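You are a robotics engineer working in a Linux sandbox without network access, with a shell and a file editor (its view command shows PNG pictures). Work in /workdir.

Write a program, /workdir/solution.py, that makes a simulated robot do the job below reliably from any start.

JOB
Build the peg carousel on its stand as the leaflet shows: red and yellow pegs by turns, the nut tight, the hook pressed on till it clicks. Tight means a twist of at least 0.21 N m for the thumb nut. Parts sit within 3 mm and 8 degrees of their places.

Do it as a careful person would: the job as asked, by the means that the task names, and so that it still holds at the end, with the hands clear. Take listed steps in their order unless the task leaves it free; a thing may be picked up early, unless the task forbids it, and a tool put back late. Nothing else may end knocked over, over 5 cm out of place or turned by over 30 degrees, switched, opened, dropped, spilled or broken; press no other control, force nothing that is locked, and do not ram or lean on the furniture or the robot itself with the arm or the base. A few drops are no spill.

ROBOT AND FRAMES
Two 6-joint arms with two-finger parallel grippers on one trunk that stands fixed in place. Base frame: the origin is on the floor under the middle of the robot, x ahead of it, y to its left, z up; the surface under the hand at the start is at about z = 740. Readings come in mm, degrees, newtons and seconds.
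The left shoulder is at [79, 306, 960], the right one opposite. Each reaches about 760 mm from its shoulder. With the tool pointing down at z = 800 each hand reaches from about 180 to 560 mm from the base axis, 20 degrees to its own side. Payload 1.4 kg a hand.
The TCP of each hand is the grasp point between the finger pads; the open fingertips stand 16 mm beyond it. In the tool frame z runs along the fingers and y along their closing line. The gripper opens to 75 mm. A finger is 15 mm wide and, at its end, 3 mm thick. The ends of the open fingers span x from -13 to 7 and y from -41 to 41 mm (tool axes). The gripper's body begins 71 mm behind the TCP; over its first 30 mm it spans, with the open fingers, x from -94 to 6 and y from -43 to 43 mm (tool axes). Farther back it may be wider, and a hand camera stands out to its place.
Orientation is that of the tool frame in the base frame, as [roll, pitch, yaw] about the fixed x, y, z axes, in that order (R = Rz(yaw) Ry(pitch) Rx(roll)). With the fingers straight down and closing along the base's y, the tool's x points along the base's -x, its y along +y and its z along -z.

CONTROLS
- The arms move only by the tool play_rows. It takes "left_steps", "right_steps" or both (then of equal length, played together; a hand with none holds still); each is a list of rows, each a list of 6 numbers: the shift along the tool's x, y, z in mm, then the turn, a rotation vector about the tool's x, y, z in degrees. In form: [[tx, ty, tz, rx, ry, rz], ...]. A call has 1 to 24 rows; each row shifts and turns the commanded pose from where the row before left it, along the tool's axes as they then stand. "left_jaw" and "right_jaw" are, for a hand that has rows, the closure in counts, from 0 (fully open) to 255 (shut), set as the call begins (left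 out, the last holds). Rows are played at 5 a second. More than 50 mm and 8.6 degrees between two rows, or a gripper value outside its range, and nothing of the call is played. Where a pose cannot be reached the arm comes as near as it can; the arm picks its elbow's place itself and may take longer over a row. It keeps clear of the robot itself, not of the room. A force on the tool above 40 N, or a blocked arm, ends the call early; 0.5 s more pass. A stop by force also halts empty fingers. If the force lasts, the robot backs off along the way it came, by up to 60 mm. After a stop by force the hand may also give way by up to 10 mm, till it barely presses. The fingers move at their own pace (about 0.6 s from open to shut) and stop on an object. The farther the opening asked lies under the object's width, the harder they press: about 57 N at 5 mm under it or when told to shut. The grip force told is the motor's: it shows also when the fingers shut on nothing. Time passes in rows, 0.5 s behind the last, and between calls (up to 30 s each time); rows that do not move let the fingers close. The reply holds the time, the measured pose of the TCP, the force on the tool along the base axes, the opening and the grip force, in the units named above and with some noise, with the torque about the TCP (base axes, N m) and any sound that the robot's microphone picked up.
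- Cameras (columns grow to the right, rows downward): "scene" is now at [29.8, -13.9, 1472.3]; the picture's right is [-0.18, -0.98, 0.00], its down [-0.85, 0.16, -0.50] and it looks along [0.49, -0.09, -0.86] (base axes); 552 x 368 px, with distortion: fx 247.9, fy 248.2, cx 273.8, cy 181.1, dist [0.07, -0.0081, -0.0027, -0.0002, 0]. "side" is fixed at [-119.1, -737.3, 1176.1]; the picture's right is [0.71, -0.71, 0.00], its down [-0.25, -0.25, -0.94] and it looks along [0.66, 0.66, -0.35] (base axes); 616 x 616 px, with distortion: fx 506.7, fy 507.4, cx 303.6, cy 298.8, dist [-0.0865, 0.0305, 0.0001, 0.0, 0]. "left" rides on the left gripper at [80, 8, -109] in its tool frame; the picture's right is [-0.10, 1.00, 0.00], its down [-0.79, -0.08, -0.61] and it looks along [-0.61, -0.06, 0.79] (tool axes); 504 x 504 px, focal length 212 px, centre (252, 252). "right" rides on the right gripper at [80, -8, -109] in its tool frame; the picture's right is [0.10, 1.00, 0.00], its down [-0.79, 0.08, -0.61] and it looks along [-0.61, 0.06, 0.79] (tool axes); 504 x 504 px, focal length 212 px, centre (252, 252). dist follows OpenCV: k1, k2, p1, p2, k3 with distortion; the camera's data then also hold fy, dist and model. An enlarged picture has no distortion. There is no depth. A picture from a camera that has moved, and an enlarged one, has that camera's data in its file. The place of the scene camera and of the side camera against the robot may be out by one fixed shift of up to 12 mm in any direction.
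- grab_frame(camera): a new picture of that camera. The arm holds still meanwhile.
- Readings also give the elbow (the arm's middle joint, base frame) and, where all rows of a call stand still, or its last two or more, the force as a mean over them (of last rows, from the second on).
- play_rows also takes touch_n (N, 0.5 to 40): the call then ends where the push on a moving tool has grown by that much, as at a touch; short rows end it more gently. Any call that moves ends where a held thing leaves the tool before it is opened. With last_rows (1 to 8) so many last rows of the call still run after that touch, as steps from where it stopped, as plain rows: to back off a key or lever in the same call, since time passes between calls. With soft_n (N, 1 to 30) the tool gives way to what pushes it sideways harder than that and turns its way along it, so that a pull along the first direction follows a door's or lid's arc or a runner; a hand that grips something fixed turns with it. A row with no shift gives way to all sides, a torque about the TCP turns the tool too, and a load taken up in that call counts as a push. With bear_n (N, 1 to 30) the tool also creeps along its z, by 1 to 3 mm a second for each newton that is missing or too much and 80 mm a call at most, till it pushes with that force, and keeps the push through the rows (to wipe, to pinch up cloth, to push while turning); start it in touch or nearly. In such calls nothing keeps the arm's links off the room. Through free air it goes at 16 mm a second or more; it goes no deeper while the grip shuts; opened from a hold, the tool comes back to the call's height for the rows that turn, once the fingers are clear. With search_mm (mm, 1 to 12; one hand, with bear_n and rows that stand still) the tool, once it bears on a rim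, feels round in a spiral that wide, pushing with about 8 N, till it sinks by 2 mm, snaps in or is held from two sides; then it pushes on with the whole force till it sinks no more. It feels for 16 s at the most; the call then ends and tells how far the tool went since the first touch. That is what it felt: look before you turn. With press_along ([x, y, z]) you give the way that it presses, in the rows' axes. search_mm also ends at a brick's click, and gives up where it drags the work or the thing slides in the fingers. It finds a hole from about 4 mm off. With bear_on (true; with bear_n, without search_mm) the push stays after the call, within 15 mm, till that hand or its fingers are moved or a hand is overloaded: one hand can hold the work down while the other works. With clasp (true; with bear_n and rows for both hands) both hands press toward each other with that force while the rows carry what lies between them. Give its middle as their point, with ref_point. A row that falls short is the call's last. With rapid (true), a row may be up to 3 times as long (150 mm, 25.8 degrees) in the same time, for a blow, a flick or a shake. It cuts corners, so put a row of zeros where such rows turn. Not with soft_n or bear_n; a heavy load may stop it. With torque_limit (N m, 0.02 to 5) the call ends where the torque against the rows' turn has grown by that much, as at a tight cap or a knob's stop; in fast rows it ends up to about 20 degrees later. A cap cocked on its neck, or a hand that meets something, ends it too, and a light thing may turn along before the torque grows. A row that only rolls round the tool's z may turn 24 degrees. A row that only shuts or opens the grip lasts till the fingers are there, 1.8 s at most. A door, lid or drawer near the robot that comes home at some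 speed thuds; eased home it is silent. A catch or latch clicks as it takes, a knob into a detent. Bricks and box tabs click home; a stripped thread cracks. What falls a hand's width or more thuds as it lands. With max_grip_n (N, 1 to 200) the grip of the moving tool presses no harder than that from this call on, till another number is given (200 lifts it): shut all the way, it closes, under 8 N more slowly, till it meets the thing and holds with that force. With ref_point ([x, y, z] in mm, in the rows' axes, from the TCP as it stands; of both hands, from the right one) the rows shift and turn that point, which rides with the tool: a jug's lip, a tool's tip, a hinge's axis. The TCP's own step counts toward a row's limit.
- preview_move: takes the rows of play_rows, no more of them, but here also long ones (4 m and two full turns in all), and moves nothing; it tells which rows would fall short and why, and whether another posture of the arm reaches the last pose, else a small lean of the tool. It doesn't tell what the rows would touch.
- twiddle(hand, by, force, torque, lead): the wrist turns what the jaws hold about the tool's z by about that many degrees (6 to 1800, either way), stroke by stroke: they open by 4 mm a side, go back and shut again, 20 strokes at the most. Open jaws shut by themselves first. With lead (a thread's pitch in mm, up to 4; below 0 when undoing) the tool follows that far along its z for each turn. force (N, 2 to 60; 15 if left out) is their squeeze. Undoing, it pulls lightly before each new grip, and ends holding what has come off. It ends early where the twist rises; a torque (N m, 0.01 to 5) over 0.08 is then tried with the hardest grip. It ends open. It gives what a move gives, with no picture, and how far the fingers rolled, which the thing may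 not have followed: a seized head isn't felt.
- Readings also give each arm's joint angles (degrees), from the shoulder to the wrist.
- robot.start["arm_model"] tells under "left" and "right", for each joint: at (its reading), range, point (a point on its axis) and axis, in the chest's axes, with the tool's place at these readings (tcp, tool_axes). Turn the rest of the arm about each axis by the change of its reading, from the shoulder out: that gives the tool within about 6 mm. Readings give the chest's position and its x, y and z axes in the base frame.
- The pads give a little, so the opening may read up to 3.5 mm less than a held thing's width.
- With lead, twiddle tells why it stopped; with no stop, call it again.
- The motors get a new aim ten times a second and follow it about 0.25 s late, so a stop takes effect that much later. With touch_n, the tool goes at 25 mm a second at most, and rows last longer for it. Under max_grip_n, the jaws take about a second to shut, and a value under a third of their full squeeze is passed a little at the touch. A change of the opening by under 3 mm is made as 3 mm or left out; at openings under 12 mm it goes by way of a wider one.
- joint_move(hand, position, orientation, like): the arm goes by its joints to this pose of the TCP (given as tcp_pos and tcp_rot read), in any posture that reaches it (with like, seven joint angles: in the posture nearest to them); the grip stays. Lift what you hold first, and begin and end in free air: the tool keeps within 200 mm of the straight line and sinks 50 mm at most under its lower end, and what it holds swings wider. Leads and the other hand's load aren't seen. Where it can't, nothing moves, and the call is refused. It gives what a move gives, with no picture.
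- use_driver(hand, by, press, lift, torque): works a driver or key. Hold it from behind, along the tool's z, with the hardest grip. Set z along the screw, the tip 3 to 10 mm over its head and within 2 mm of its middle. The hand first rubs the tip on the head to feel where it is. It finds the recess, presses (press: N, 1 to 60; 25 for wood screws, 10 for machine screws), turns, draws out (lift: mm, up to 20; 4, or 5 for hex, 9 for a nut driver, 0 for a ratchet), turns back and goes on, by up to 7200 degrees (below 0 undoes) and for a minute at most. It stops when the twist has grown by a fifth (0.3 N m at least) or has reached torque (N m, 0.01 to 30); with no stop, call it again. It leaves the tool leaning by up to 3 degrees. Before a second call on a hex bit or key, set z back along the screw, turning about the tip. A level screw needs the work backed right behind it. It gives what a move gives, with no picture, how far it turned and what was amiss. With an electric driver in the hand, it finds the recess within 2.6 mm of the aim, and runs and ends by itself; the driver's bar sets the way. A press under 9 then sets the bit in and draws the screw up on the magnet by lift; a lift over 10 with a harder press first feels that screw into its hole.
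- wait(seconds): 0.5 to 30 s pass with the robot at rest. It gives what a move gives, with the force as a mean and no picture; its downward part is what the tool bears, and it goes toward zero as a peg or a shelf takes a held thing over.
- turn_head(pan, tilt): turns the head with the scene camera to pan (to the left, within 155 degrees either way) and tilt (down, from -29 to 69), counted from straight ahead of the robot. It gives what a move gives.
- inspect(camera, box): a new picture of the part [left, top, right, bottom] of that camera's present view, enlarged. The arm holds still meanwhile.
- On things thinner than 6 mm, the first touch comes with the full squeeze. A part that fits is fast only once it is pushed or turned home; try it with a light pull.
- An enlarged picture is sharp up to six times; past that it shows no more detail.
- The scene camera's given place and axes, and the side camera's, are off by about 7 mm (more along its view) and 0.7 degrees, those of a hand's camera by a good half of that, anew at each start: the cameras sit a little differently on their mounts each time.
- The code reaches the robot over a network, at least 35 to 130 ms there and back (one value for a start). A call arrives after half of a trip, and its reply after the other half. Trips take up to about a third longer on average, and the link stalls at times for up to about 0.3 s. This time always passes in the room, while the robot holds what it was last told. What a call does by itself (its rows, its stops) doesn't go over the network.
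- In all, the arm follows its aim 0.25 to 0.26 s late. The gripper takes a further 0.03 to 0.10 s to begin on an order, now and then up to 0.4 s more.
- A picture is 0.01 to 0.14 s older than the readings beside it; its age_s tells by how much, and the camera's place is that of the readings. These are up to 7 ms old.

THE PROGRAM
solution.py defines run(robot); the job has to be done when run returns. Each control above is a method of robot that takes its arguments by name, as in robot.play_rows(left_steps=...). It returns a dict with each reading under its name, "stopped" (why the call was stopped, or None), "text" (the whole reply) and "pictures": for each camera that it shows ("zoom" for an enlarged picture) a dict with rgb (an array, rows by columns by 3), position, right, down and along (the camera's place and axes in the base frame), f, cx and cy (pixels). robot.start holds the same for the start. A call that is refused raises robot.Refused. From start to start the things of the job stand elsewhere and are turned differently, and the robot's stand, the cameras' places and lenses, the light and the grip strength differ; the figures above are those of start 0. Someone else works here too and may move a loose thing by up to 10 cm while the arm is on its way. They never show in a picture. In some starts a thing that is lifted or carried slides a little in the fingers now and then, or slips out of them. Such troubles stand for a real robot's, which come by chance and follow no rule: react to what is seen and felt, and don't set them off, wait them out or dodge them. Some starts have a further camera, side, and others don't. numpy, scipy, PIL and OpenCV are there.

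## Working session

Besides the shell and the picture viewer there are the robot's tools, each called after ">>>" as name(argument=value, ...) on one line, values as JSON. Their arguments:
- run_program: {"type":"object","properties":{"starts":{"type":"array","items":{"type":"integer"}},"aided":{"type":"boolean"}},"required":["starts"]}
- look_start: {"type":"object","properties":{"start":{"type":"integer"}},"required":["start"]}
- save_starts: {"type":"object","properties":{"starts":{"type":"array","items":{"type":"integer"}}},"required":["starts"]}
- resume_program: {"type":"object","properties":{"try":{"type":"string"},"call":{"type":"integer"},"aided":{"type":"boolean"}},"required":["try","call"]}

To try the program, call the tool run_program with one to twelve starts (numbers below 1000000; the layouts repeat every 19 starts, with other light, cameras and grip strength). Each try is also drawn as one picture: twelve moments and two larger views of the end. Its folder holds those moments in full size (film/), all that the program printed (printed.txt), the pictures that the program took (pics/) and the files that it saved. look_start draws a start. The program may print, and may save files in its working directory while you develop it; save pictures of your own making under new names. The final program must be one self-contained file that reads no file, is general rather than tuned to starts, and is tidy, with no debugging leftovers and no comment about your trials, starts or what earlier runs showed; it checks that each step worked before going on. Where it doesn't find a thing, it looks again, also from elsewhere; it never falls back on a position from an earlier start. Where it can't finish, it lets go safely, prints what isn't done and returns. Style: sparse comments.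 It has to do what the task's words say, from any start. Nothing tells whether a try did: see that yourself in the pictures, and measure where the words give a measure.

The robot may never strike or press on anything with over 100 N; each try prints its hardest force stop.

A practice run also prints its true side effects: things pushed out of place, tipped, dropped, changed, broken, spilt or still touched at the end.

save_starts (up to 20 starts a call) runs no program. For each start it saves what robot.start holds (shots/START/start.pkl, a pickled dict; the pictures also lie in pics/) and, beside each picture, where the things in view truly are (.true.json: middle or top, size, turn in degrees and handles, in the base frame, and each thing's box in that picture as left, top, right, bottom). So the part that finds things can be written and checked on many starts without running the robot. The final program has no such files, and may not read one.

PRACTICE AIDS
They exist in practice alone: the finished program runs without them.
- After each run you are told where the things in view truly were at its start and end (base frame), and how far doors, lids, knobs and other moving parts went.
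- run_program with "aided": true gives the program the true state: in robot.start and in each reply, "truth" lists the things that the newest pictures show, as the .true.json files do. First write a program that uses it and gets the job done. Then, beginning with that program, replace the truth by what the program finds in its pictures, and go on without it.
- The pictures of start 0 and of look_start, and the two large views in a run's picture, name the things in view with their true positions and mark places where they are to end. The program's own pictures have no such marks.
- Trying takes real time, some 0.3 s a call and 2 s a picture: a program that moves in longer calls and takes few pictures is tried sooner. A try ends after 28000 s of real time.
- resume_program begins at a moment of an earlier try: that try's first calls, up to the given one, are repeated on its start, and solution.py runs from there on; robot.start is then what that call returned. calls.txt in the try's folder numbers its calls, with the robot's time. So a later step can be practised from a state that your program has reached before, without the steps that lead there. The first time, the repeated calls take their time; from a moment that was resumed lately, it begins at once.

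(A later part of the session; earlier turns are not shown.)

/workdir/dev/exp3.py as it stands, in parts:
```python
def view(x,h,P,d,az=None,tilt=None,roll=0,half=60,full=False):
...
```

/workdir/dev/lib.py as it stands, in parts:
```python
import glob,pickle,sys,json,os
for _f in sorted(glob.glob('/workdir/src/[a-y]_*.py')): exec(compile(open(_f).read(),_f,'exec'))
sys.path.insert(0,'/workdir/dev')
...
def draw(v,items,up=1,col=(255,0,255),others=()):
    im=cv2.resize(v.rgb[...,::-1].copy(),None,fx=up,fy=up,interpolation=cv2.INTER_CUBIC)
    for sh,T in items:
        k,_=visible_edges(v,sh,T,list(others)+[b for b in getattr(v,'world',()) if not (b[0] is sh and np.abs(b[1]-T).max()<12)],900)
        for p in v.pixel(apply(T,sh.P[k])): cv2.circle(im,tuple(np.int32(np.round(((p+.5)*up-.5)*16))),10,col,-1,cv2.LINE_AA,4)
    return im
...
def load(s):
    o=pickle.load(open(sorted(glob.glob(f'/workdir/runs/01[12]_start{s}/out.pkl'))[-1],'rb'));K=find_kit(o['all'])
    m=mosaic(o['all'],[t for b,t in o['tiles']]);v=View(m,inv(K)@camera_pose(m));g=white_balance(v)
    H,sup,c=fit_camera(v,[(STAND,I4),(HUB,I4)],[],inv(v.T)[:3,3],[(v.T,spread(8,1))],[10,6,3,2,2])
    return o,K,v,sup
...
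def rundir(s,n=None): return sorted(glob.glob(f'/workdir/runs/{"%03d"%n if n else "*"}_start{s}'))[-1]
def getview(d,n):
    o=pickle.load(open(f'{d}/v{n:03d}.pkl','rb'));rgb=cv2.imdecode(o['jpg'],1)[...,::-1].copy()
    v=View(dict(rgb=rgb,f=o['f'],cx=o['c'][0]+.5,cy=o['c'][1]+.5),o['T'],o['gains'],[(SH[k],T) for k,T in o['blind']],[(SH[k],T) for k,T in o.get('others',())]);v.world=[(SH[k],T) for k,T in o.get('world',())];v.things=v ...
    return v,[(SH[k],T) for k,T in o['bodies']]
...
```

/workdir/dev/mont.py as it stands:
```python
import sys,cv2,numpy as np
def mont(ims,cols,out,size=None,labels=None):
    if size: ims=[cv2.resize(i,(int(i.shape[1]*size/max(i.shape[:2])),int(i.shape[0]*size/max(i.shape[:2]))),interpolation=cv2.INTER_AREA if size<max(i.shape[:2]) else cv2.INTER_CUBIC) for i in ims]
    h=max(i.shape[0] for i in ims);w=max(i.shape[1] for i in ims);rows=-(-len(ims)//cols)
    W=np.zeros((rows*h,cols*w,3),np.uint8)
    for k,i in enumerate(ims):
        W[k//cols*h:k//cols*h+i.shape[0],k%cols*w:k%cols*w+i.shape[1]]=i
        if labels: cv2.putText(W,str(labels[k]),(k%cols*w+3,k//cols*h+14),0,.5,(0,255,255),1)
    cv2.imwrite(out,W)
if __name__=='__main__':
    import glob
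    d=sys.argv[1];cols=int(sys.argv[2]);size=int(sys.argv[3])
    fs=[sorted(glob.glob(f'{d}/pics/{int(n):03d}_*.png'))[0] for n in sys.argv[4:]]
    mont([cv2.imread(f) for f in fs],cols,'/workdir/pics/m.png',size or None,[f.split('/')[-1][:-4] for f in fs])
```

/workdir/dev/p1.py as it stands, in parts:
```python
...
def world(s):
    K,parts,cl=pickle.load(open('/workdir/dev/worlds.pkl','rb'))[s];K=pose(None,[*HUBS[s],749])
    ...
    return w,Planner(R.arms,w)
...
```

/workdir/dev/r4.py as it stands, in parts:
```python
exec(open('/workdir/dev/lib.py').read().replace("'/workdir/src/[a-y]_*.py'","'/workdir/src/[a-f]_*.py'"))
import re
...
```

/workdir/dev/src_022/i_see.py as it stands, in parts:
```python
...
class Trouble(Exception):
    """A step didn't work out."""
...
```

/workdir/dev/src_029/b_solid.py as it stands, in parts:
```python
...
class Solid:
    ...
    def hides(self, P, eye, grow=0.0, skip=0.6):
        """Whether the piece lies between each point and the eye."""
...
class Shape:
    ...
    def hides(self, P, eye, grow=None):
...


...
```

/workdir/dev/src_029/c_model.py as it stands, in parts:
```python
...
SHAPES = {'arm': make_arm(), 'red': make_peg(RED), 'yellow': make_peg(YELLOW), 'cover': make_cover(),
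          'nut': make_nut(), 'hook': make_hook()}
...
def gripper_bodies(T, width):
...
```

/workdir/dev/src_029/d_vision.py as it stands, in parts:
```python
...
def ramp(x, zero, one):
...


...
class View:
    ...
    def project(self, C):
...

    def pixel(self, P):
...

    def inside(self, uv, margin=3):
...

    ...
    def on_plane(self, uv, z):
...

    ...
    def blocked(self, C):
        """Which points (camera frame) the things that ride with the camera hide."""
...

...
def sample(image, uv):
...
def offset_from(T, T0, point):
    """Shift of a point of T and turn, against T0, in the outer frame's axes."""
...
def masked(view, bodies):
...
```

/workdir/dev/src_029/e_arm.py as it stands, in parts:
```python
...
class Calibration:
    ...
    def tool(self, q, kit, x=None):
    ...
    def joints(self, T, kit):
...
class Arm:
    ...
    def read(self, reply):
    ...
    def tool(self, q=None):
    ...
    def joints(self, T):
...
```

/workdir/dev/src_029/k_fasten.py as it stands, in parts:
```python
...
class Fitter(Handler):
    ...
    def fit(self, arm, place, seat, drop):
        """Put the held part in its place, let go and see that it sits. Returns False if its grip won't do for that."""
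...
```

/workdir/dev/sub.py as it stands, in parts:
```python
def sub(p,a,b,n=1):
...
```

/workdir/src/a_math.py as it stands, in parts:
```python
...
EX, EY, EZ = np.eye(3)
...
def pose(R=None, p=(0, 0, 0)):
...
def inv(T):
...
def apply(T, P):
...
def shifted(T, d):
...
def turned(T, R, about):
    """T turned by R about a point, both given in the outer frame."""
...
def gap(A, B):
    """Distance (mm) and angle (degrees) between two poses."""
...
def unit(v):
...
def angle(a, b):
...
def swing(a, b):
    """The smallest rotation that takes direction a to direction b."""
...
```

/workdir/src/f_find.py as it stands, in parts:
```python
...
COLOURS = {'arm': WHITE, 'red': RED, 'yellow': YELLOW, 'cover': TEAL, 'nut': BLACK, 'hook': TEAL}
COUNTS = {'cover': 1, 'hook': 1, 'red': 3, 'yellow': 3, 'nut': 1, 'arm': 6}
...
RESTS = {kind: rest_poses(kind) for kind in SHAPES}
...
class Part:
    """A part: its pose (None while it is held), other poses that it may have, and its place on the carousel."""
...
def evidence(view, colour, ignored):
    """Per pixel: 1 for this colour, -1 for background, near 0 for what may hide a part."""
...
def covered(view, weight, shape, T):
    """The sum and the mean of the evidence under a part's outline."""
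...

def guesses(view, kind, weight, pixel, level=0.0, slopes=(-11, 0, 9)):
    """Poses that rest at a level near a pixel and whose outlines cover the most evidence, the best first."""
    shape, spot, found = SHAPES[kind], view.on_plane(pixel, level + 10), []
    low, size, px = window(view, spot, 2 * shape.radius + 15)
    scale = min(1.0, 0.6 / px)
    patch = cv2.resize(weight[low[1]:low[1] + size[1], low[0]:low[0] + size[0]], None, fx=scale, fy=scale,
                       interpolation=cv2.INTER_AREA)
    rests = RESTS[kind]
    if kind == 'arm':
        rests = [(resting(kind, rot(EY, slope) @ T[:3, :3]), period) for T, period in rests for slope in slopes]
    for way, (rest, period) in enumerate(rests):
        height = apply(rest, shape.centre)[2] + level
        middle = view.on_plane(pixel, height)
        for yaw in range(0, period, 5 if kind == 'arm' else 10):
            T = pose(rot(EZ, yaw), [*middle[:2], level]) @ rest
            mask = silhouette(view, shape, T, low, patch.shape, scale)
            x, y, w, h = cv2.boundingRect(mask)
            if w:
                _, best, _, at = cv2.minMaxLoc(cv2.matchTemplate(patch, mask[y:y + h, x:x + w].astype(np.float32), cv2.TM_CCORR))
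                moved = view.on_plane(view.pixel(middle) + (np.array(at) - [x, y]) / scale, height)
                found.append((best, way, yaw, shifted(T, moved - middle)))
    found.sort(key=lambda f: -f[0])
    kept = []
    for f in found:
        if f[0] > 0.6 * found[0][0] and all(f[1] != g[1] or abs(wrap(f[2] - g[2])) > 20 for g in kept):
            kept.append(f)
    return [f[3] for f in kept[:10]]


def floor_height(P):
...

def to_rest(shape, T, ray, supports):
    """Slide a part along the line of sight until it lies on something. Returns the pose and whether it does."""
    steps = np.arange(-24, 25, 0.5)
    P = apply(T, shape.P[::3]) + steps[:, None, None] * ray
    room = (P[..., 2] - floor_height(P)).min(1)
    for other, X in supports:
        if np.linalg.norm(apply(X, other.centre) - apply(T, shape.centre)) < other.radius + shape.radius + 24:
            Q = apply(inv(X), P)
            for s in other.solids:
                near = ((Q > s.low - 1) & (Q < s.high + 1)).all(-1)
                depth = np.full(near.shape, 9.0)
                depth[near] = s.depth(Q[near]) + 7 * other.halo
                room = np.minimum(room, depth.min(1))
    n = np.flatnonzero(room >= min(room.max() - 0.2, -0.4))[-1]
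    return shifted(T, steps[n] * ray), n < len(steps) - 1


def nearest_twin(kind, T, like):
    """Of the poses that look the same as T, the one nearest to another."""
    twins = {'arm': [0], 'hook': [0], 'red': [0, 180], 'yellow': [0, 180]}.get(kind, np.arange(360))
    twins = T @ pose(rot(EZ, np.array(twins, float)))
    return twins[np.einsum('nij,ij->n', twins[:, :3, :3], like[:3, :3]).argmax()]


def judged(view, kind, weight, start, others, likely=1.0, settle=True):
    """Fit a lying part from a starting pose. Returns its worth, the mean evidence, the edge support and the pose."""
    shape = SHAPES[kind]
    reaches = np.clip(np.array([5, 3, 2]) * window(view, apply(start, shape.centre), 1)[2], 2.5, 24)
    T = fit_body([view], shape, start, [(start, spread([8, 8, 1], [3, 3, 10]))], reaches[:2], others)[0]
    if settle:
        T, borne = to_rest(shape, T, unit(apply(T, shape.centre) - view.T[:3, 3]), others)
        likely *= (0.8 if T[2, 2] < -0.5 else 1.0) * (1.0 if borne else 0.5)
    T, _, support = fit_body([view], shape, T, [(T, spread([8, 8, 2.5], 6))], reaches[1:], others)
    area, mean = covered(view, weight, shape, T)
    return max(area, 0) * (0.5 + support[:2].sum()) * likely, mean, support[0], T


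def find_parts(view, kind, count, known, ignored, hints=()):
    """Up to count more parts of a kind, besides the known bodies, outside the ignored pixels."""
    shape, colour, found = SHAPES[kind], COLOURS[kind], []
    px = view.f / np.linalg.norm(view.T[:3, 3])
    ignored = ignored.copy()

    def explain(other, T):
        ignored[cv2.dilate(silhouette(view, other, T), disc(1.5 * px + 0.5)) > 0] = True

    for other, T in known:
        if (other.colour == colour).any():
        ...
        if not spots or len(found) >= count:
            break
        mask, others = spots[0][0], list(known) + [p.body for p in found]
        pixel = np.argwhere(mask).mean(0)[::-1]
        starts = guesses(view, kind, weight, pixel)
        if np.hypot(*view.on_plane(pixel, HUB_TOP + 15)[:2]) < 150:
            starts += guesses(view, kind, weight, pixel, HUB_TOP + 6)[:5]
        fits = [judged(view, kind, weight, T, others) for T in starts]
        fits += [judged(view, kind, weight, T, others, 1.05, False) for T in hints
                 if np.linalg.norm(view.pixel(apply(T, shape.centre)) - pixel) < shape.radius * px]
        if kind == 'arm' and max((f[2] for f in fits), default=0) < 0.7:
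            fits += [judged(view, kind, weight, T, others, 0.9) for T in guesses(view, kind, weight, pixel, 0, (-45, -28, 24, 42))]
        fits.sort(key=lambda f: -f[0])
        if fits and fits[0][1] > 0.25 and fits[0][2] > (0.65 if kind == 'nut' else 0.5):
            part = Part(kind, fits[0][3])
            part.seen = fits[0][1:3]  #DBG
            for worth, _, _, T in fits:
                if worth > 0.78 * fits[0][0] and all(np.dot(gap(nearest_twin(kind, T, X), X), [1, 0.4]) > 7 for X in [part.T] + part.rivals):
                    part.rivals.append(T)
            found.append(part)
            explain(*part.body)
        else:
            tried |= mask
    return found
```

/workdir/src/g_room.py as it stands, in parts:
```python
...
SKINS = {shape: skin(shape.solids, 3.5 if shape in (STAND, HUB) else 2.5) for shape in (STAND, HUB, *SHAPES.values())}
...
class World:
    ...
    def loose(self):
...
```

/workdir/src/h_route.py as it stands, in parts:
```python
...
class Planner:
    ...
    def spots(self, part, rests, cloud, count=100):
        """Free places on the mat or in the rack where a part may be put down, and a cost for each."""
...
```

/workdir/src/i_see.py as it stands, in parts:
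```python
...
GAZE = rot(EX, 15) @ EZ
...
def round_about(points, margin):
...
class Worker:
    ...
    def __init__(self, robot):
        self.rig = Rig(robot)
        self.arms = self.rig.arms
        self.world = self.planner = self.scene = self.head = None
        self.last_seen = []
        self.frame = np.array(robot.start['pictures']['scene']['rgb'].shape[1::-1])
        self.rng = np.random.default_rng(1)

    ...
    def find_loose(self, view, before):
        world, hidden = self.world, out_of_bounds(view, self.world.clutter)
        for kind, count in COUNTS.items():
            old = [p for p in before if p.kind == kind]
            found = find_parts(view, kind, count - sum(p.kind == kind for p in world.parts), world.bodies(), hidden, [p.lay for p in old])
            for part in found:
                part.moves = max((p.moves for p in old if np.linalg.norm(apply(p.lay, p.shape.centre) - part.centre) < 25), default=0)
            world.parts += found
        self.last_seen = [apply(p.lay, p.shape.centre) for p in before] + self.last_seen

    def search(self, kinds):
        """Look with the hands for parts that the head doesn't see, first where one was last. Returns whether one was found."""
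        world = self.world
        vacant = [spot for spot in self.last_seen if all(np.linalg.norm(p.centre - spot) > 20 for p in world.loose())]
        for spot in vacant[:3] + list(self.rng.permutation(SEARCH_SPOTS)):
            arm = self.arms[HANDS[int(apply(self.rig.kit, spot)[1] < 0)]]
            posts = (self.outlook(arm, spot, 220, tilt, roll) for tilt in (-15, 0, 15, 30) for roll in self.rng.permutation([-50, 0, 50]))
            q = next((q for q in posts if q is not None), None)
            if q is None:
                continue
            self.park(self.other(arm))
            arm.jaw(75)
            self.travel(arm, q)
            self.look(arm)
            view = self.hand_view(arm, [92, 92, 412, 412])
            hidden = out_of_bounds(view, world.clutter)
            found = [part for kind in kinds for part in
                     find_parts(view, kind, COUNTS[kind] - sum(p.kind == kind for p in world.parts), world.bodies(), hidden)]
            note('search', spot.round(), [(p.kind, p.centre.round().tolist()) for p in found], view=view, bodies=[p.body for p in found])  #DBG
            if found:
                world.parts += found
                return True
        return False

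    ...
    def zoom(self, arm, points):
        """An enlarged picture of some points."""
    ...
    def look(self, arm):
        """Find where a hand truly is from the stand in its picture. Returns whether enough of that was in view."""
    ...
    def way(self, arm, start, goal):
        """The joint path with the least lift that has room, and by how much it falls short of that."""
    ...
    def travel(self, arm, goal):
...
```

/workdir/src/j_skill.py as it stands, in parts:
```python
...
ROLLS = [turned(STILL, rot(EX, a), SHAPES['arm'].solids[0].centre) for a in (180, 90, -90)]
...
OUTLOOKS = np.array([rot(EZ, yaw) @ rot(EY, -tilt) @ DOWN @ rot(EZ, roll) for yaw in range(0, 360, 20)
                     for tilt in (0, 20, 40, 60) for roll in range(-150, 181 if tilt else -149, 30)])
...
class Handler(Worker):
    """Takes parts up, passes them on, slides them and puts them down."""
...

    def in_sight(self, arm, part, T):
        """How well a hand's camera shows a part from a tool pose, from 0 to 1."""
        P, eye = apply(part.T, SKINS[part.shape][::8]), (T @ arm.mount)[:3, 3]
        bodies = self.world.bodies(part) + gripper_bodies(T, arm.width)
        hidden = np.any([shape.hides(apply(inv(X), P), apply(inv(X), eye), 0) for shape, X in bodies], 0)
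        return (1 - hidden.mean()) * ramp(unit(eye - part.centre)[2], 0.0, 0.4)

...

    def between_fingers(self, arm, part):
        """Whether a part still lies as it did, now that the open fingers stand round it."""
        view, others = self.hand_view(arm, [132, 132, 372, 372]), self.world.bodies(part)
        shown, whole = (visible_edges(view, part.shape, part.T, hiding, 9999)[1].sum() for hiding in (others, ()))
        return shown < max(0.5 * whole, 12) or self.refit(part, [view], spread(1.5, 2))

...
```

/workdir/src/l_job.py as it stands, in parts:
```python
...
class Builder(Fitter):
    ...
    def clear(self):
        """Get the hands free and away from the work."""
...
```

View /workdir/pics/m.png

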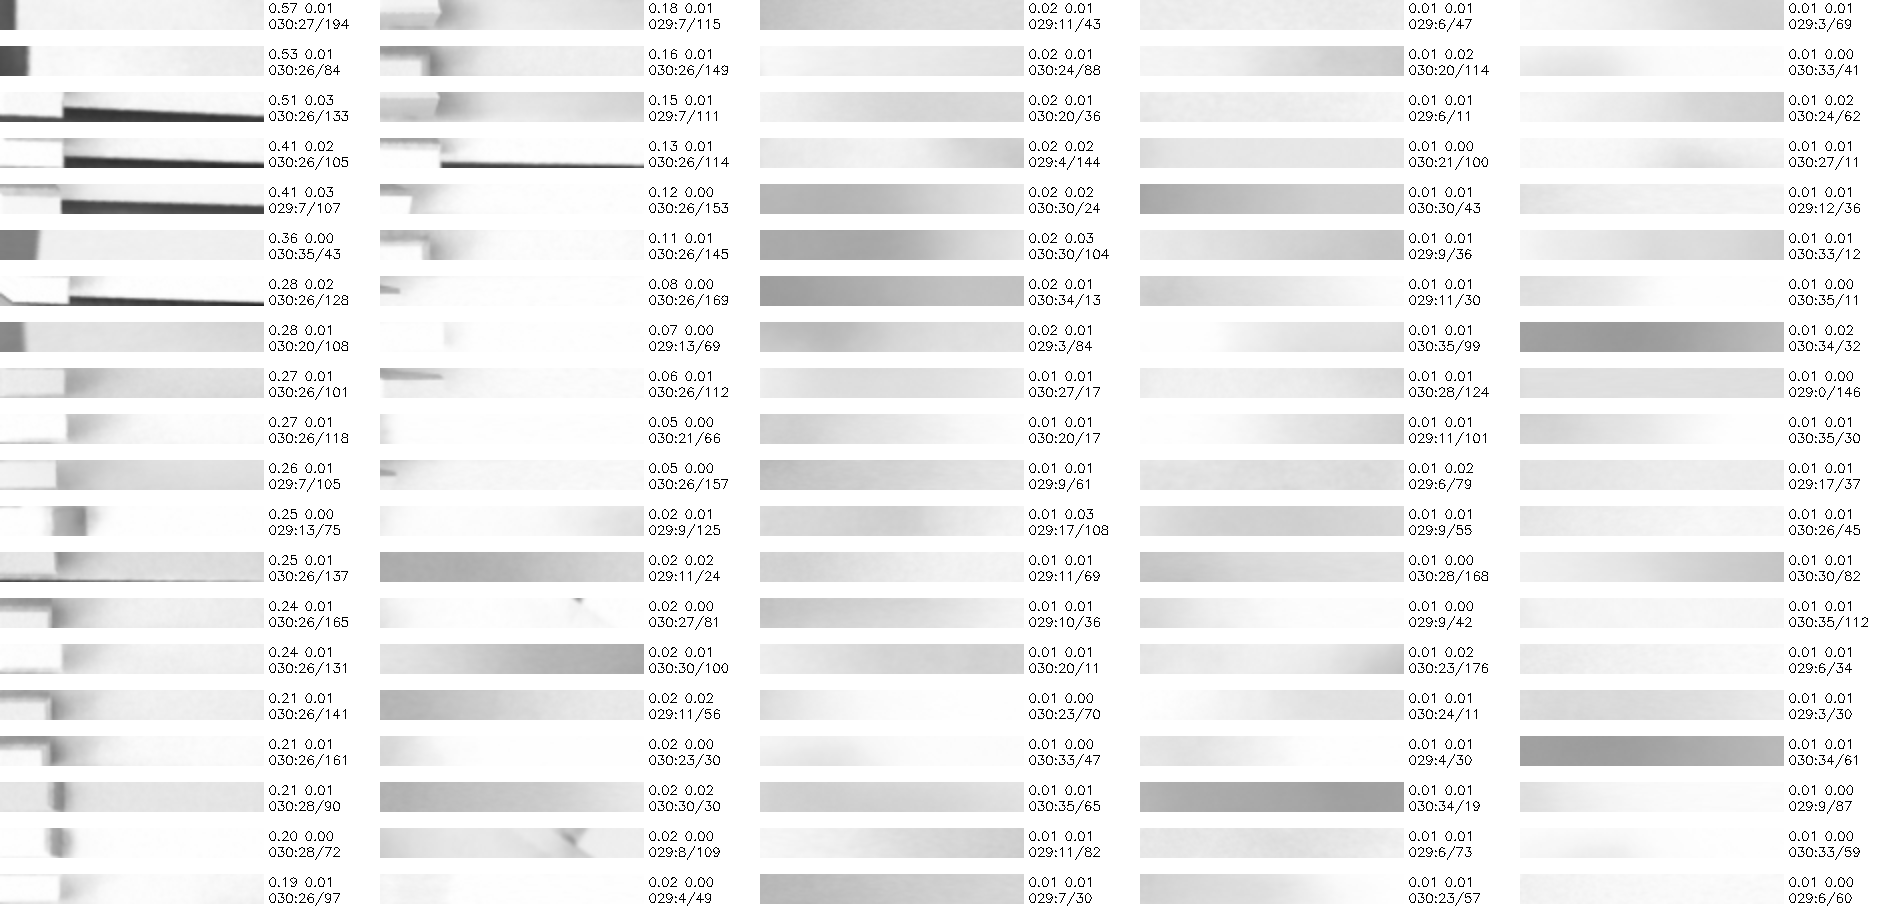

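```bash
cd /workdir; export OMP_NUM_THREADS=1; python dev/r4.py s
```

```text
142 [0.32 0.08 0.01 0.01 0.01 0.   0.   0.   0.   0.   0.   0.   0.   0.   0.   0.   0.   0.   0.   0.   0.   0.   0.   0.   0.   0.   0.   0.   0.   0.   0.   0.   0.
 0.   0.   0.  ]
```

View /workdir/pics/m.png

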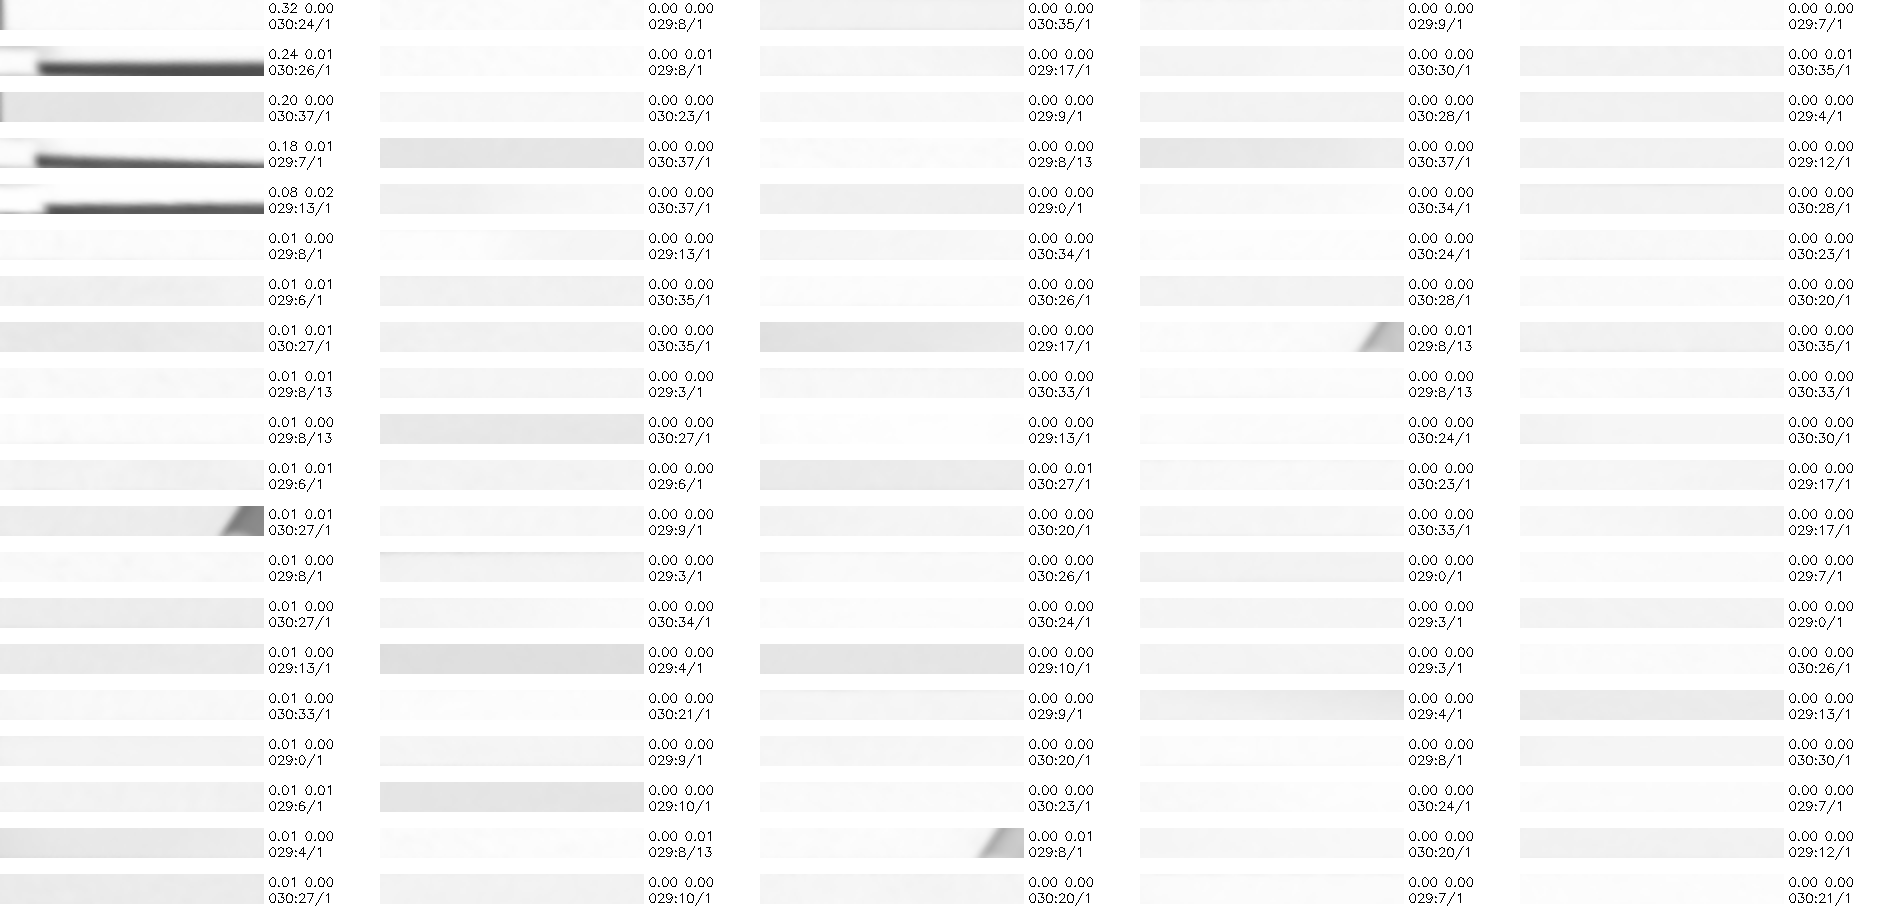

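```bash
cd /workdir; cp -r src dev/src_030; export OMP_NUM_THREADS=1; cat > dev/e1.py <<'E'
exec(open('/workdir/dev/sub.py').read())
s=open('src/f_find.py').read()
a=s.index('def to_rest(');b=s.index('def nearest_twin')
s=s[:a]+'''def clearance(P, supports):
    """How high points are over what may bear them. Upright faces bear nothing, so they count as set back."""
    room = P[..., 2] - floor_height(P)
    for other, X in supports:
        Q = apply(inv(X), P)
        for s in other.solids if ((Q > other.low - 3) & (Q < other.high + 3)).all(-1).any() else ():
            near = ((Q > s.low - 3) & (Q < s.high + 3)).all(-1)
            planes = s.planes[:, 3] + 1.5 * (1 - np.abs(s.planes[:, :3] @ X[2, :3])) + 7 * other.halo
            room[near] = np.minimum(room[near], (Q[near] @ s.planes[:, :3].T + planes).max(1))
    return room


def to_rest(shape, T, ray, supports):
    """Slide a part along the line of sight until it lies on something. Returns the pose and whether it does."""
    steps = np.arange(-24, 25, 0.5)
    room = clearance(apply(T, shape.P[::3]) + steps[:, None, None] * ray, supports).min(1)
    n = np.flatnonzero(room >= min(room.max() - 0.2, -0.4))[-1]
    return shifted(T, steps[n] * ray), n < len(steps) - 1


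def balanced(shape, T, supports):
    """Whether a part's middle is over the points on which it lies."""
    P = apply(T, shape.P[::2])
    room = clearance(P, supports)
    feet = cv2.convexHull(P[room < min(room.min(), 3) + 3.5, :2].astype(np.float32)) if room.min() < 6 else None
    return feet is not None and cv2.pointPolygonTest(feet, tuple(P.mean(0)[:2]), True) > -4


def levelled(kind, T):
    """The nearest pose in which a part could lie on a flat top."""
    up = max((rest[2, :3] for rest, _ in RESTS[kind]), key=lambda up: up @ T[2, :3])
    return turned(T, swing(T[:3, :3] @ up, EZ), apply(T, SHAPES[kind].centre))


def tab_shows(view, T, others):
    """Whether there is a step in the picture where an arm's back should be plain."""
    P = apply(T, np.array([[x, 0, 11.6] for x in np.arange(-4, 28, 0.5)]))
    C, eye = apply(inv(view.T), P), view.T[:3, 3]
    seen = view.inside(view.project(C)) & ~view.blocked(C) & (unit(eye - P) @ T[:3, 2] > 0.45)
    for other, X in others:
        seen &= ~other.hides(apply(inv(X), P), apply(inv(X), eye), 1.0)
    grey = sample(view.image, view.project(apply(inv(view.T), P + np.array([-2, 0, 2])[:, None, None] * T[:3, 1]))).mean((0, 2))
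    return (np.abs(grey[3:] - grey[:-3]) * (seen[3:] & seen[:-3])).max() > 0.04 * np.median(grey)


'''+s[b:]
open('src/f_find.py','w').write(s)
sub('src/f_find.py','''    area, mean = covered(view, weight, shape, T)
''','''    area, mean = covered(view, weight, shape, T)
    likely *= (1.0 if balanced(shape, T, others) else 0.88) * (0.62 if kind == 'arm' and tab_shows(view, T, others) else 1.0)
''')
E
python dev/e1.py; cat src/b_solid.py | sed -n 1,125p
```

```text
# ---------------------------------------------------------------- shapes made of convex pieces

TEAL, RED, YELLOW, WHITE, BLACK, WOOD, MAT, DARK, PLAIN = range(9)


class Solid:
    """A convex piece: its bounding planes and its edges, each with the normals of its two faces."""

    def __init__(self, points, colour, crease=35.0, drawn=True):
        self.points, self.colour, self.drawn = np.asarray(points, float), colour, drawn
        hull = ConvexHull(self.points)
        eq = hull.equations
        self.planes = eq[np.unique(np.round(eq, 4), axis=0, return_index=True)[1]]
        self.low, self.high = self.points.min(0), self.points.max(0)
        self.centre = (self.low + self.high) / 2
        self.radius = np.linalg.norm(self.points - self.centre, axis=1).max()
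        self.edges = []
        for f, (corners, neighbours) in enumerate(zip(hull.simplices, hull.neighbors)):
            for k, g in enumerate(neighbours):
                cos = eq[f, :3] @ eq[g, :3]
                if g > f and cos < 0.99999:
                    self.edges.append((*np.delete(corners, k), eq[f, :3], eq[g, :3], cos < np.cos(np.radians(crease))))

    def depth(self, P):
        """Distance outside the piece (a lower bound); below 0 inside."""
        return (P @ self.planes[:, :3].T + self.planes[:, 3]).max(-1)

    def hides(self, P, eye, grow=0.0, skip=0.6):
        """Whether the piece lies between each point and the eye."""
        ray = eye - P
        length = np.linalg.norm(ray, axis=1)
        ray = ray / length[:, None]
        to_centre = self.centre - P
        t = np.clip((to_centre * ray).sum(1), 0, length)
        near = np.flatnonzero(np.linalg.norm(to_centre - ray * t[:, None], axis=1) < self.radius + 2 * max(grow, 0))
        hidden = np.zeros(len(P), bool)
        if len(near):
            out = P[near] @ self.planes[:, :3].T + self.planes[:, 3] - grow
            rate = ray[near] @ self.planes[:, :3].T
            rate[np.abs(rate) < 1e-9] = 1e-9
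            hit = -out / rate
            enter = np.where(rate < 0, hit, skip).max(1)
            leave = np.where(rate > 0, hit, length[near, None]).min(1)
            hidden[near] = leave > np.maximum(enter, skip)
        return hidden


class Shape:
    """Convex pieces and outlines drawn on them, with points spread along all edges. halo is how loosely it is known."""

    def __init__(self, solids, outlines=(), step=1.5, halo=0.3):
        self.solids, self.halo = solids, halo
        corners, edges = [], []
        for n, s in enumerate(solids):
            base = sum(map(len, corners))
            corners.append(s.points)
            if s.drawn:
                edges += [(base + i, base + j, a, b, sharp, s.colour, n) for i, j, a, b, sharp in s.edges]
        for ring, colour in outlines:
            base = sum(map(len, corners))
            corners.append(ring)
            normal = unit(np.cross(ring[1] - ring[0], ring[2] - ring[1]))
            edges += [(base + i, base + (i + 1) % len(ring), normal, normal, True, colour, -1) for i in range(len(ring))]
        self.corners = np.concatenate(corners)
        i, j, n1, n2, sharp, colour, owner = (np.array(v) for v in zip(*edges))
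        length = np.linalg.norm(self.corners[j] - self.corners[i], axis=1)
        count = np.maximum(1, np.round(length / np.maximum(step, np.minimum(length / 40, 3 * step)))).astype(int)
        e = np.repeat(np.arange(len(i)), count)
        t = (np.arange(len(e)) - np.repeat(np.cumsum(count) - count, count) + 0.5) / count[e]
        P = self.corners[i[e]] * (1 - t[:, None]) + self.corners[j[e]] * t[:, None]
        keep = np.ones(len(P), bool)
        for n, s in enumerate(solids):
            near = np.flatnonzero((P > s.low - 0.1).all(1) & (P < s.high + 0.1).all(1) & (owner[e] != n))
            keep[near] &= s.depth(P[near]) > np.where(colour[e[near]] == s.colour, 0.05, -0.05)
        e, self.P, self.t = e[keep], P[keep], t[keep]
        self.i, self.j, self.n1, self.n2, self.sharp, self.colour = i[e], j[e], n1[e], n2[e], sharp[e], colour[e]
        self.tangent = unit(self.corners[self.j] - self.corners[self.i])
        self.spacing, self.flat = (length / count)[e], owner[e] < 0
        self.outward = np.where(self.flat[:, None], np.cross(self.tangent, self.n1), unit(self.n1 + self.n2))
        self.low, self.high = self.corners.min(0), self.corners.max(0)
        self.centre = (self.low + self.high) / 2
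        self.radius = np.linalg.norm(self.corners - self.centre, axis=1).max()

    def hides(self, P, eye, grow=None):
        hidden = np.zeros(len(P), bool)
        for s in self.solids:
            hidden |= s.hides(P, eye, self.halo if grow is None else grow)
        return hidden


def block(x, y, z):
    return np.array([[a, b, c] for a in x for b in y for c in z], float)


def circle(radius, z, sides=24, phase=0.0, at=(0, 0)):
    a = np.radians(phase + np.arange(sides) * 360 / sides)
    return np.c_[at[0] + radius * np.cos(a), at[1] + radius * np.sin(a), np.full(sides, z)]


def lathe(profile, sides=24, phase=0.0, at=(0, 0)):
    """Corner points of a round piece from its (radius, height) pairs."""
    return np.concatenate([circle(r, z, sides, phase, at) for r, z in profile])


def rectangle(x, y, z):
    return np.array([[x[0], y[0], z], [x[1], y[0], z], [x[1], y[1], z], [x[0], y[1], z]], float)


def rounded_block(x, y, z, r):
    """A block with its edges bevelled in two steps."""
    low, high = np.array([x[0], y[0], z[0]]) + r, np.array([x[1], y[1], z[1]]) - r
    ways = unit([[1, 0, 0], [0, 1, 0], [0, 0, 1], [1, 1, 0], [1, 0, 1], [0, 1, 1]])
    return np.concatenate([np.where(s > 0, high, low) + r * ways * s for s in block(*[(-1, 1)] * 3)])


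def wire(path, radius, colour):
    """A round wire along a path of (y, z) points."""
    path = np.c_[np.zeros(len(path)), path]
    way = unit(np.diff(path, axis=0))
    way = unit(np.r_[way[:1], way[:-1] + way[1:], way[-1:]])
    a = np.radians(np.arange(12) * 30.0)[:, None]
    rings = [p + radius * (np.cos(a) * EX + np.sin(a) * np.cross(w, EX)) for p, w in zip(path, way)]
    return [Solid(np.r_[a, b], colour, crease=120) for a, b in zip(rings, rings[1:])]
```

```bash
cd /workdir; export OMP_NUM_THREADS=1; cat > dev/e1.py <<'E'
exec(open('/workdir/dev/sub.py').read())
f='src/f_find.py'
sub(f,'''def guesses(view, kind, weight, pixel, level=0.0, slopes=(-11, 0, 9)):
    """Poses that rest at a level near a pixel and whose outlines cover the most evidence, the best first."""
''','''def guesses(view, kind, weight, pixel, rise=0.0, slopes=(-11, 0, 9)):
    """Poses that rest near a pixel and whose outlines cover the most evidence, the best first."""
    level = rise + floor_height(view.on_plane(pixel, 3))
''')
sub(f,'''def find_parts(view, kind, count, known, ignored, hints=()):
    """Up to count more parts of a kind, besides the known bodies, outside the ignored pixels."""
''','''def same_pose(kind, T, X):
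    return np.dot(gap(nearest_twin(kind, T, X), X), [1, 0.4]) < 7


def find_parts(view, kind, count, known, ignored, hints, duds):
    """Up to count more parts of a kind, besides the known bodies, outside the ignored pixels.

    Hints are poses at which one was, duds those at which a closer look found none."""
''')
sub(f,"judged(view, kind, weight, T, others, 1.05, False) for T in hints","judged(view, kind, weight, T, others, 1.15, False) for T in hints")
sub(f,'''        fits.sort(key=lambda f: -f[0])
        if fits and fits[0][1] > 0.25 and fits[0][2] > (0.65 if kind == 'nut' else 0.5):
''','''        fits += [judged(view, kind, weight, levelled(kind, f[3]), others) for f in sorted(fits, key=lambda f: -f[0])[:2]]
        refuted = [sum(same_pose(kind, f[3], T) for T in duds) for f in fits]
        fits = sorted(((f[0] * 0.8 ** n, *f[1:]) for f, n in zip(fits, refuted) if n < 2), key=lambda f: -f[0])
        if fits and fits[0][1] > 0.25 and fits[0][2] > (0.65 if kind == 'nut' else 0.5):
''')
sub(f,"all(np.dot(gap(nearest_twin(kind, T, X), X), [1, 0.4]) > 7 for X in [part.T] + part.rivals)","not any(same_pose(kind, T, X) for X in [part.T] + part.rivals)")
f='src/i_see.py'
sub(f,"        self.last_seen = []\n","        self.last_seen, self.duds = [], {kind: [] for kind in SHAPES}\n")
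sub(f,'''            old = [p for p in before if p.kind == kind]
            found = find_parts(view, kind, count - sum(p.kind == kind for p in world.parts), world.bodies(), hidden, [p.lay for p in old])
            for part in found:
                part.moves = max((p.moves for p in old if np.linalg.norm(apply(p.lay, p.shape.centre) - part.centre) < 25), default=0)
            world.parts += found
        self.last_seen = [apply(p.lay, p.shape.centre) for p in before] + self.last_seen
''','''            old, count = [p for p in before if p.kind == kind], count - sum(p.kind == kind for p in world.parts)
            found = find_parts(view, kind, count, world.bodies(), hidden, [p.lay for p in old], self.duds[kind])
            for part in found:
                part.moves = max((p.moves for p in old if np.linalg.norm(apply(p.lay, p.shape.centre) - part.centre) < 25), default=0)
            # What the head doesn't see may be hidden, and is taken to be there till a hand has looked.
            unseen = [p for p in old if p.T is not None and all(np.linalg.norm(p.centre - new.centre) > 25 for new in found)
                      and not any(same_pose(kind, p.T, T) for T in self.duds[kind])]
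            world.parts += (found + unseen)[:count]
        self.last_seen = before + self.last_seen
''')
sub(f,'''        vacant = [spot for spot in self.last_seen if all(np.linalg.norm(p.centre - spot) > 20 for p in world.loose())]
''','''        spots = [apply(p.lay, p.shape.centre) for p in self.last_seen if p.kind in kinds]
        vacant = [spot for n, spot in enumerate(spots) if all(np.linalg.norm(spot - other) > 40 for other in spots[:n])]
''')
sub(f,'''            found = [part for kind in kinds for part in
                     find_parts(view, kind, COUNTS[kind] - sum(p.kind == kind for p in world.parts), world.bodies(), hidden)]
''','''            found = [part for kind in kinds for part in
                     find_parts(view, kind, COUNTS[kind] - sum(p.kind == kind for p in world.parts), world.bodies(), hidden,
                                [p.lay for p in self.last_seen if p.kind == kind][:6], self.duds[kind])
                     if balanced(*part.body, world.bodies())]
''')
sub(f,'''                world.parts += found
                return True
        return False
''','''                world.parts += found
                return True
        for kind in kinds:
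            self.duds[kind].clear()
        return False
''')
f='src/j_skill.py'
s=open(f).read()
a=s.index('    def in_sight(');b=s.index('    def between_fingers')
s=s[:a]+'''    def in_sight(self, arm, part, T, shunned):
        """How well a hand's camera shows a part from a tool pose, from 0 to 1, given lines of sight that were no good."""
        P, eye = apply(part.T, SKINS[part.shape][::8]), (T @ arm.mount)[:3, 3]
        bodies, sight = self.world.bodies(part) + gripper_bodies(T, arm.width), unit(eye - part.centre)
        hidden = np.any([shape.hides(apply(inv(X), P), apply(inv(X), eye), 0) for shape, X in bodies], 0)
        end_on = [part.T[:3, 0], -part.T[:3, 0]] * (part.kind == 'arm')
        return (1 - hidden.mean()) * ramp(sight[2], 0.0, 0.4) * np.prod([ramp(angle(sight, way), 10, 35) for way in shunned + end_on])

    def vantage(self, arm, part, shunned):
        """The joints from which a hand sees a part much better than it does now, or None."""
        now = self.in_sight(arm, part, arm.tool(), shunned)
        note('in sight', '%.2f' % now)  #DBG
        if now > 0.6:
            return None
        T = np.concatenate([pose(OUTLOOKS, part.centre - OUTLOOKS @ apply(arm.mount, far * GAZE)) for far in (215, 280)])
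        q, margin = arm.joints(T)
        k = np.flatnonzero(margin > 6)
        k = k[np.argsort(np.abs(q[k] - arm.q).sum(1))[:200]]
        k = k[self.room(arm, q[k]) > 16][:90] if len(k) else k
        worth = [self.in_sight(arm, part, T[n], shunned) - np.abs(q[n] - arm.q).sum() / 1000 - 0.1 * (n >= len(OUTLOOKS)) for n in k]
        return q[k[np.argmax(worth)]] if max(worth, default=0) > now + 0.05 else None

    def examine(self, arm, part):
        """Look closely at a loose part, from elsewhere if it doesn't show well from where the hand is."""
        home, shunned = arm.q, []
        for _ in range(2):
            better = self.vantage(arm, part, shunned)
            if better is not None:
                self.travel(arm, better)
            self.look(arm)
            if self.fit_lying(part, self.zoom(arm, round_about(apply(part.T, part.shape.corners), 14))):
                break
            shunned.append(unit((arm.tool() @ arm.mount)[:3, 3] - part.centre))
        else:
            self.duds[part.kind].append(part.T)
            raise Trouble(f'a {part.kind} is not where it was')
        if np.abs(arm.q - home).max() > 1:
            self.travel(arm, home)
            self.look(arm)

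    def fit_lying(self, part, view):
        """Find how a loose part lies from a close view. Returns whether it is there."""
        kind, others, colour = part.kind, self.world.bodies(part), COLOURS[part.kind]
        alike = [(shape, T) for shape, T in others if (shape.colour == colour).any()]
        weight = evidence(view, colour, masked(view, alike + [(shape, view.T @ T) for shape, T in view.blind]))
        shaded, least_support = view.shaded(colour), 0.4 if kind == 'nut' else 0.48

        def fitted(starts, likely, settle=True):
            return [judged(shaded, kind, weight, T, others, likely, settle) for T in starts]

        def plausible(fit):
            return fit[1] + fit[2] > 0.7 and fit[2] > least_support

        fits = fitted([part.T], 1.0) + fitted([part.T], 0.95, False) + fitted(part.rivals, 0.9)
        _, _, support, T = max(fits, key=lambda fit: fit[0])
        if support < 0.78 or not balanced(part.shape, T, others) or kind == 'arm' and tab_shows(view, T, others):
            sight = unit(part.centre - self.scene.T[:3, 3])
            ways = [sight] + [way for way in part.T[:3, :3].T if abs(way[2]) < 0.7]
            fits += fitted([shifted(part.T, way * far) for way in ways for far in (-18, -8, 8, 18)], 0.85)
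            fits += fitted([shifted(part.T, sight * far) for far in (-10, 10)], 0.8, False)
            fits += fitted(guesses(view, kind, weight, view.pixel(part.centre))[:6], 0.85)
            rolled = [T] + [T @ roll for roll in ROLLS if kind == 'arm']
            fits += fitted(rolled[1:], 0.9) + fitted([levelled(kind, X) for X in rolled], 0.95)
        best = max(fits, key=lambda fit: fit[0] * (1 if plausible(fit) else 0.8))
        note('examine', kind, 'mean %.2f sup %.2f' % best[1:3], np.argmax([f[0] for f in fits]), offset_from(best[3], part.T, part.shape.centre), view=view, bodies=[(part.shape, best[3])])  #DBG
        if plausible(best):
            part.T = part.lay = nearest_twin(kind, best[3], part.T)
            part.rivals = []
        return plausible(best)

'''+s[b:]
open(f,'w').write(s)
E
python dev/e1.py; cat > dev/r5.py <<'E'
# refit all saved close looks with the present code
exec(open('/workdir/dev/lib.py').read())
import re
class W:
    def __init__(s,b): s.b=b
    def bodies(s,*a): return s.b
out=[]
for d in sorted(glob.glob('/workdir/runs/030_start*'))[int(sys.argv[1])::2]:
  st=pickle.load(open(sorted(glob.glob(d+'/state*'))[0],'rb'))
  for l in open(d+'/out.txt'):
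    if ' examine ' in l:
        n=int(re.search(r'\[v(\d+)',l).group(1));kind=l.split()[3];sh=SHAPES[kind]
        if d.endswith('33') and n>60: continue
        v,b=getview(d,n);T0=b[0][1]
        near=[x for x in v.world if x[0] is sh]; near=min(near,key=lambda x:np.linalg.norm(apply(x[1],sh.centre)-apply(T0,sh.centre)))
        h=Handler.__new__(Handler);h.world=W([x for x in v.world if x is not near]);h.scene=type('S',(),dict(T=st['scene'][0]))
        p=Part(kind,near[1]);res=[]
        def note(*a,**k): res.append((a[2],k['bodies'][0][1]))
        ok=h.fit_lying(p,v);T=nearest_twin(kind,res[0][1],T0)
        out.append((d[-2:],n,kind,l.split()[5],l.split()[7],ok,res[0][0],T0,T,gap(T,T0),balanced(sh,T,h.world.b)))
pickle.dump(out,open(f'/workdir/dev/r5_{sys.argv[1]}.pkl','wb'))
E
time (python dev/r5.py 0 & python dev/r5.py 1; wait); cat > dev/r6.py <<'E'
import pickle,numpy as np
np.set_printoptions(precision=2,suppress=True)
O=sum((pickle.load(open(f'/workdir/dev/r5_{i}.pkl','rb')) for i in (0,1)),[])
print(len(O),'unbalanced',sum(not o[-1] for o in O if o[5]))
for s,n,kind,m,sup,ok,txt,T0,T,g,bal in O:
    if ok and (g[0]>3 or g[1]>8) or ok!=(float(sup)>0.48 and float(m)+float(sup)>0.7): print(s,n,kind,m,sup,'->',int(ok),txt[5:],'%.0f %.0f'%g,'up %.2f %.2f'%(T0[2,2],T[2,2]),'z %.0f %.0f'%(T0[2,3],T[2,3]),int(bal))
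E
python dev/r6.py | head -70
```

```text
362 unbalanced 10
20 108 arm 0.83 0.71 -> 1 0.90 sup 0.73 7 3 up 0.99 0.99 z 6 0 1
23 55 arm 0.33 0.56 -> 1 0.23 sup 0.69 10 179 up -0.99 0.99 z 23 13 1
23 70 arm 0.67 0.82 -> 1 0.83 sup 0.66 8 4 up 1.00 1.00 z 11 16 0
23 96 arm 0.84 0.85 -> 1 0.87 sup 0.89 12 180 up -0.99 0.99 z 23 12 1
23 176 arm 0.72 0.79 -> 1 0.73 sup 0.87 6 3 up 0.99 0.99 z 19 13 1
23 352 red 0.73 0.99 -> 1 0.75 sup 0.98 4 2 up 1.00 1.00 z 55 52 1
26 30 arm 0.37 0.48 -> 1 0.37 sup 0.49 0 0 up 0.98 0.98 z 22 22 0
26 84 arm 0.71 0.70 -> 1 0.74 sup 0.62 7 6 up 0.99 1.00 z 14 8 0
26 97 arm 0.80 0.89 -> 1 0.89 sup 0.81 4 179 up 1.00 -1.00 z 13 13 1
26 101 arm 0.83 0.85 -> 1 0.84 sup 0.79 3 177 up 1.00 -1.00 z 11 12 1
26 105 arm 0.62 0.50 -> 1 0.54 sup 0.85 3 180 up 1.00 -1.00 z 9 12 1
26 112 arm 0.83 0.64 -> 1 0.81 sup 0.78 3 177 up 1.00 -1.00 z 10 12 1
26 114 arm 0.51 0.55 -> 1 0.46 sup 0.74 3 179 up 1.00 -1.00 z 11 11 1
26 118 arm 0.83 0.84 -> 1 0.85 sup 0.81 5 177 up 1.00 -1.00 z 8 12 1
26 120 arm 0.46 0.49 -> 0 0.42 sup 0.34 95 175 up 1.00 0.02 z -0 6 1
26 128 arm 0.60 0.49 -> 1 0.58 sup 0.82 4 179 up 1.00 -1.00 z 11 13 1
26 131 arm 0.81 0.89 -> 1 0.81 sup 0.82 3 177 up 1.00 -1.00 z 10 12 1
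26 133 arm 0.59 0.51 -> 1 0.51 sup 0.84 3 179 up 1.00 -1.00 z 10 12 1
26 137 arm 0.67 0.69 -> 1 0.77 sup 0.78 5 173 up 0.98 -0.95 z 12 16 1
26 141 arm 0.80 0.76 -> 1 0.72 sup 0.83 3 170 up 0.98 -1.00 z 17 15 1
26 145 arm 0.80 0.82 -> 1 0.77 sup 0.85 7 164 up 0.95 -1.00 z 20 14 1
26 149 arm 0.76 0.73 -> 1 0.63 sup 0.86 6 163 up 0.94 -1.00 z 19 14 1
26 153 arm 0.76 0.51 -> 1 0.65 sup 0.85 6 165 up 0.96 -1.00 z 18 12 1
26 157 arm 0.76 0.56 -> 1 0.75 sup 0.78 8 163 up 0.95 -1.00 z 19 12 1
26 161 arm 0.76 0.82 -> 1 0.58 sup 0.86 4 163 up 0.95 -1.00 z 17 14 1
26 165 arm 0.81 0.67 -> 1 0.63 sup 0.85 1 164 up 0.96 -1.00 z 14 14 1
26 169 arm 0.74 0.51 -> 1 0.73 sup 0.77 9 160 up 0.93 -1.00 z 20 12 1
26 306 red 0.74 0.99 -> 1 0.76 sup 0.92 4 2 up 1.00 1.00 z 55 53 1
28 11 red 0.94 0.93 -> 1 0.96 sup 0.85 5 1 up 1.00 1.00 z 56 51 1
28 53 arm 0.24 0.63 -> 1 0.20 sup 0.66 11 180 up -0.99 0.99 z 23 12 1
28 72 arm 0.93 0.81 -> 1 0.93 sup 0.84 3 177 up 1.00 -1.00 z 20 23 1
28 90 arm 0.85 0.80 -> 1 0.85 sup 0.85 5 177 up 1.00 -1.00 z 7 12 1
35 43 arm 0.46 0.70 -> 1 0.59 sup 0.66 11 8 up 0.96 0.99 z 26 18 1
35 84 arm 0.24 0.39 -> 1 0.31 sup 0.58 10 4 up -0.99 -0.99 z 20 24 0
24 75 arm 0.77 0.77 -> 1 0.72 sup 0.88 4 4 up 1.00 1.00 z 9 14 1
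27 84 arm 0.25 0.47 -> 1 0.20 sup 0.65 12 2 up -0.99 -0.99 z 22 24 0
27 176 arm 0.35 0.50 -> 1 0.66 sup 0.57 133 154 up -0.00 1.00 z 10 62 0
27 194 arm 0.26 0.57 -> 0 0.23 sup 0.32 7 12 up 0.99 0.99 z 11 12 1
30 230 red 0.77 0.98 -> 1 0.79 sup 0.99 3 1 up 1.00 1.00 z 55 52 1
30 273 red 0.80 0.98 -> 1 0.82 sup 0.91 5 1 up 1.00 1.00 z 56 52 1
37 133 arm 0.77 0.80 -> 1 0.84 sup 0.63 5 3 up -1.00 -1.00 z 2 3 1
37 138 arm 0.59 0.76 -> 1 0.78 sup 0.53 14 7 up -1.00 -0.99 z 2 11 1
37 154 arm 0.53 0.36 -> 1 0.56 sup 0.69 94 177 up 0.02 -1.00 z -2 2 1
37 157 arm 0.62 0.33 -> 1 0.49 sup 0.51 65 168 up -0.07 -1.00 z -1 5 1
37 239 arm 0.33 0.23 -> 1 0.59 sup 0.65 90 174 up -0.04 -1.00 z -3 2 1
37 242 arm 0.61 0.37 -> 1 0.48 sup 0.51 63 167 up -0.05 -1.00 z -0 4 1
real	4m11.234s
user	6m50.796s
sys	0m0.695s
```

```bash
cd /workdir; export OMP_NUM_THREADS=1; cat > dev/r3.py <<'E'
exec(open('/workdir/dev/lib.py').read().replace("'/workdir/src/[a-y]_*.py'","'/workdir/src/[a-f]_*.py'"))
O={(o[0],o[1]):o for o in sum((pickle.load(open(f'/workdir/dev/r5_{i}.pkl','rb')) for i in (0,1)),[])}
ims=[];names=[]
for a in sys.argv[1:]:
    s,n=a.split('/');v,b=getview(rundir(s,30),int(n));o=O[s,int(n)];sh=SHAPES[o[2]];v.world=[x for x in v.world if not(x[0] is sh and gap(x[1],o[7])[0]<15)]
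    for k in (7,8):
        T=o[k];im=draw(v,[(sh,T)],2);P=v.pixel(apply(T,sh.corners))*2;c=(P.min(0)+P.max(0))/2;h=np.ptp(P,axis=0).max()/2+40
        x0,y0=np.maximum(c-h,0).astype(int);ims.append(im[y0:y0+int(2*h),x0:x0+int(2*h)]);names.append(a+' '+['old','new'][k-7]+' z%.1f'%apply(T,sh.centre)[2]+str(T[2,:3]))
mont(ims,4,'/workdir/pics/m.png',440,names)
E
python dev/r3.py 23/70 37/138 26/84 23/55 35/84 37/133
```

```text
(no output)
```

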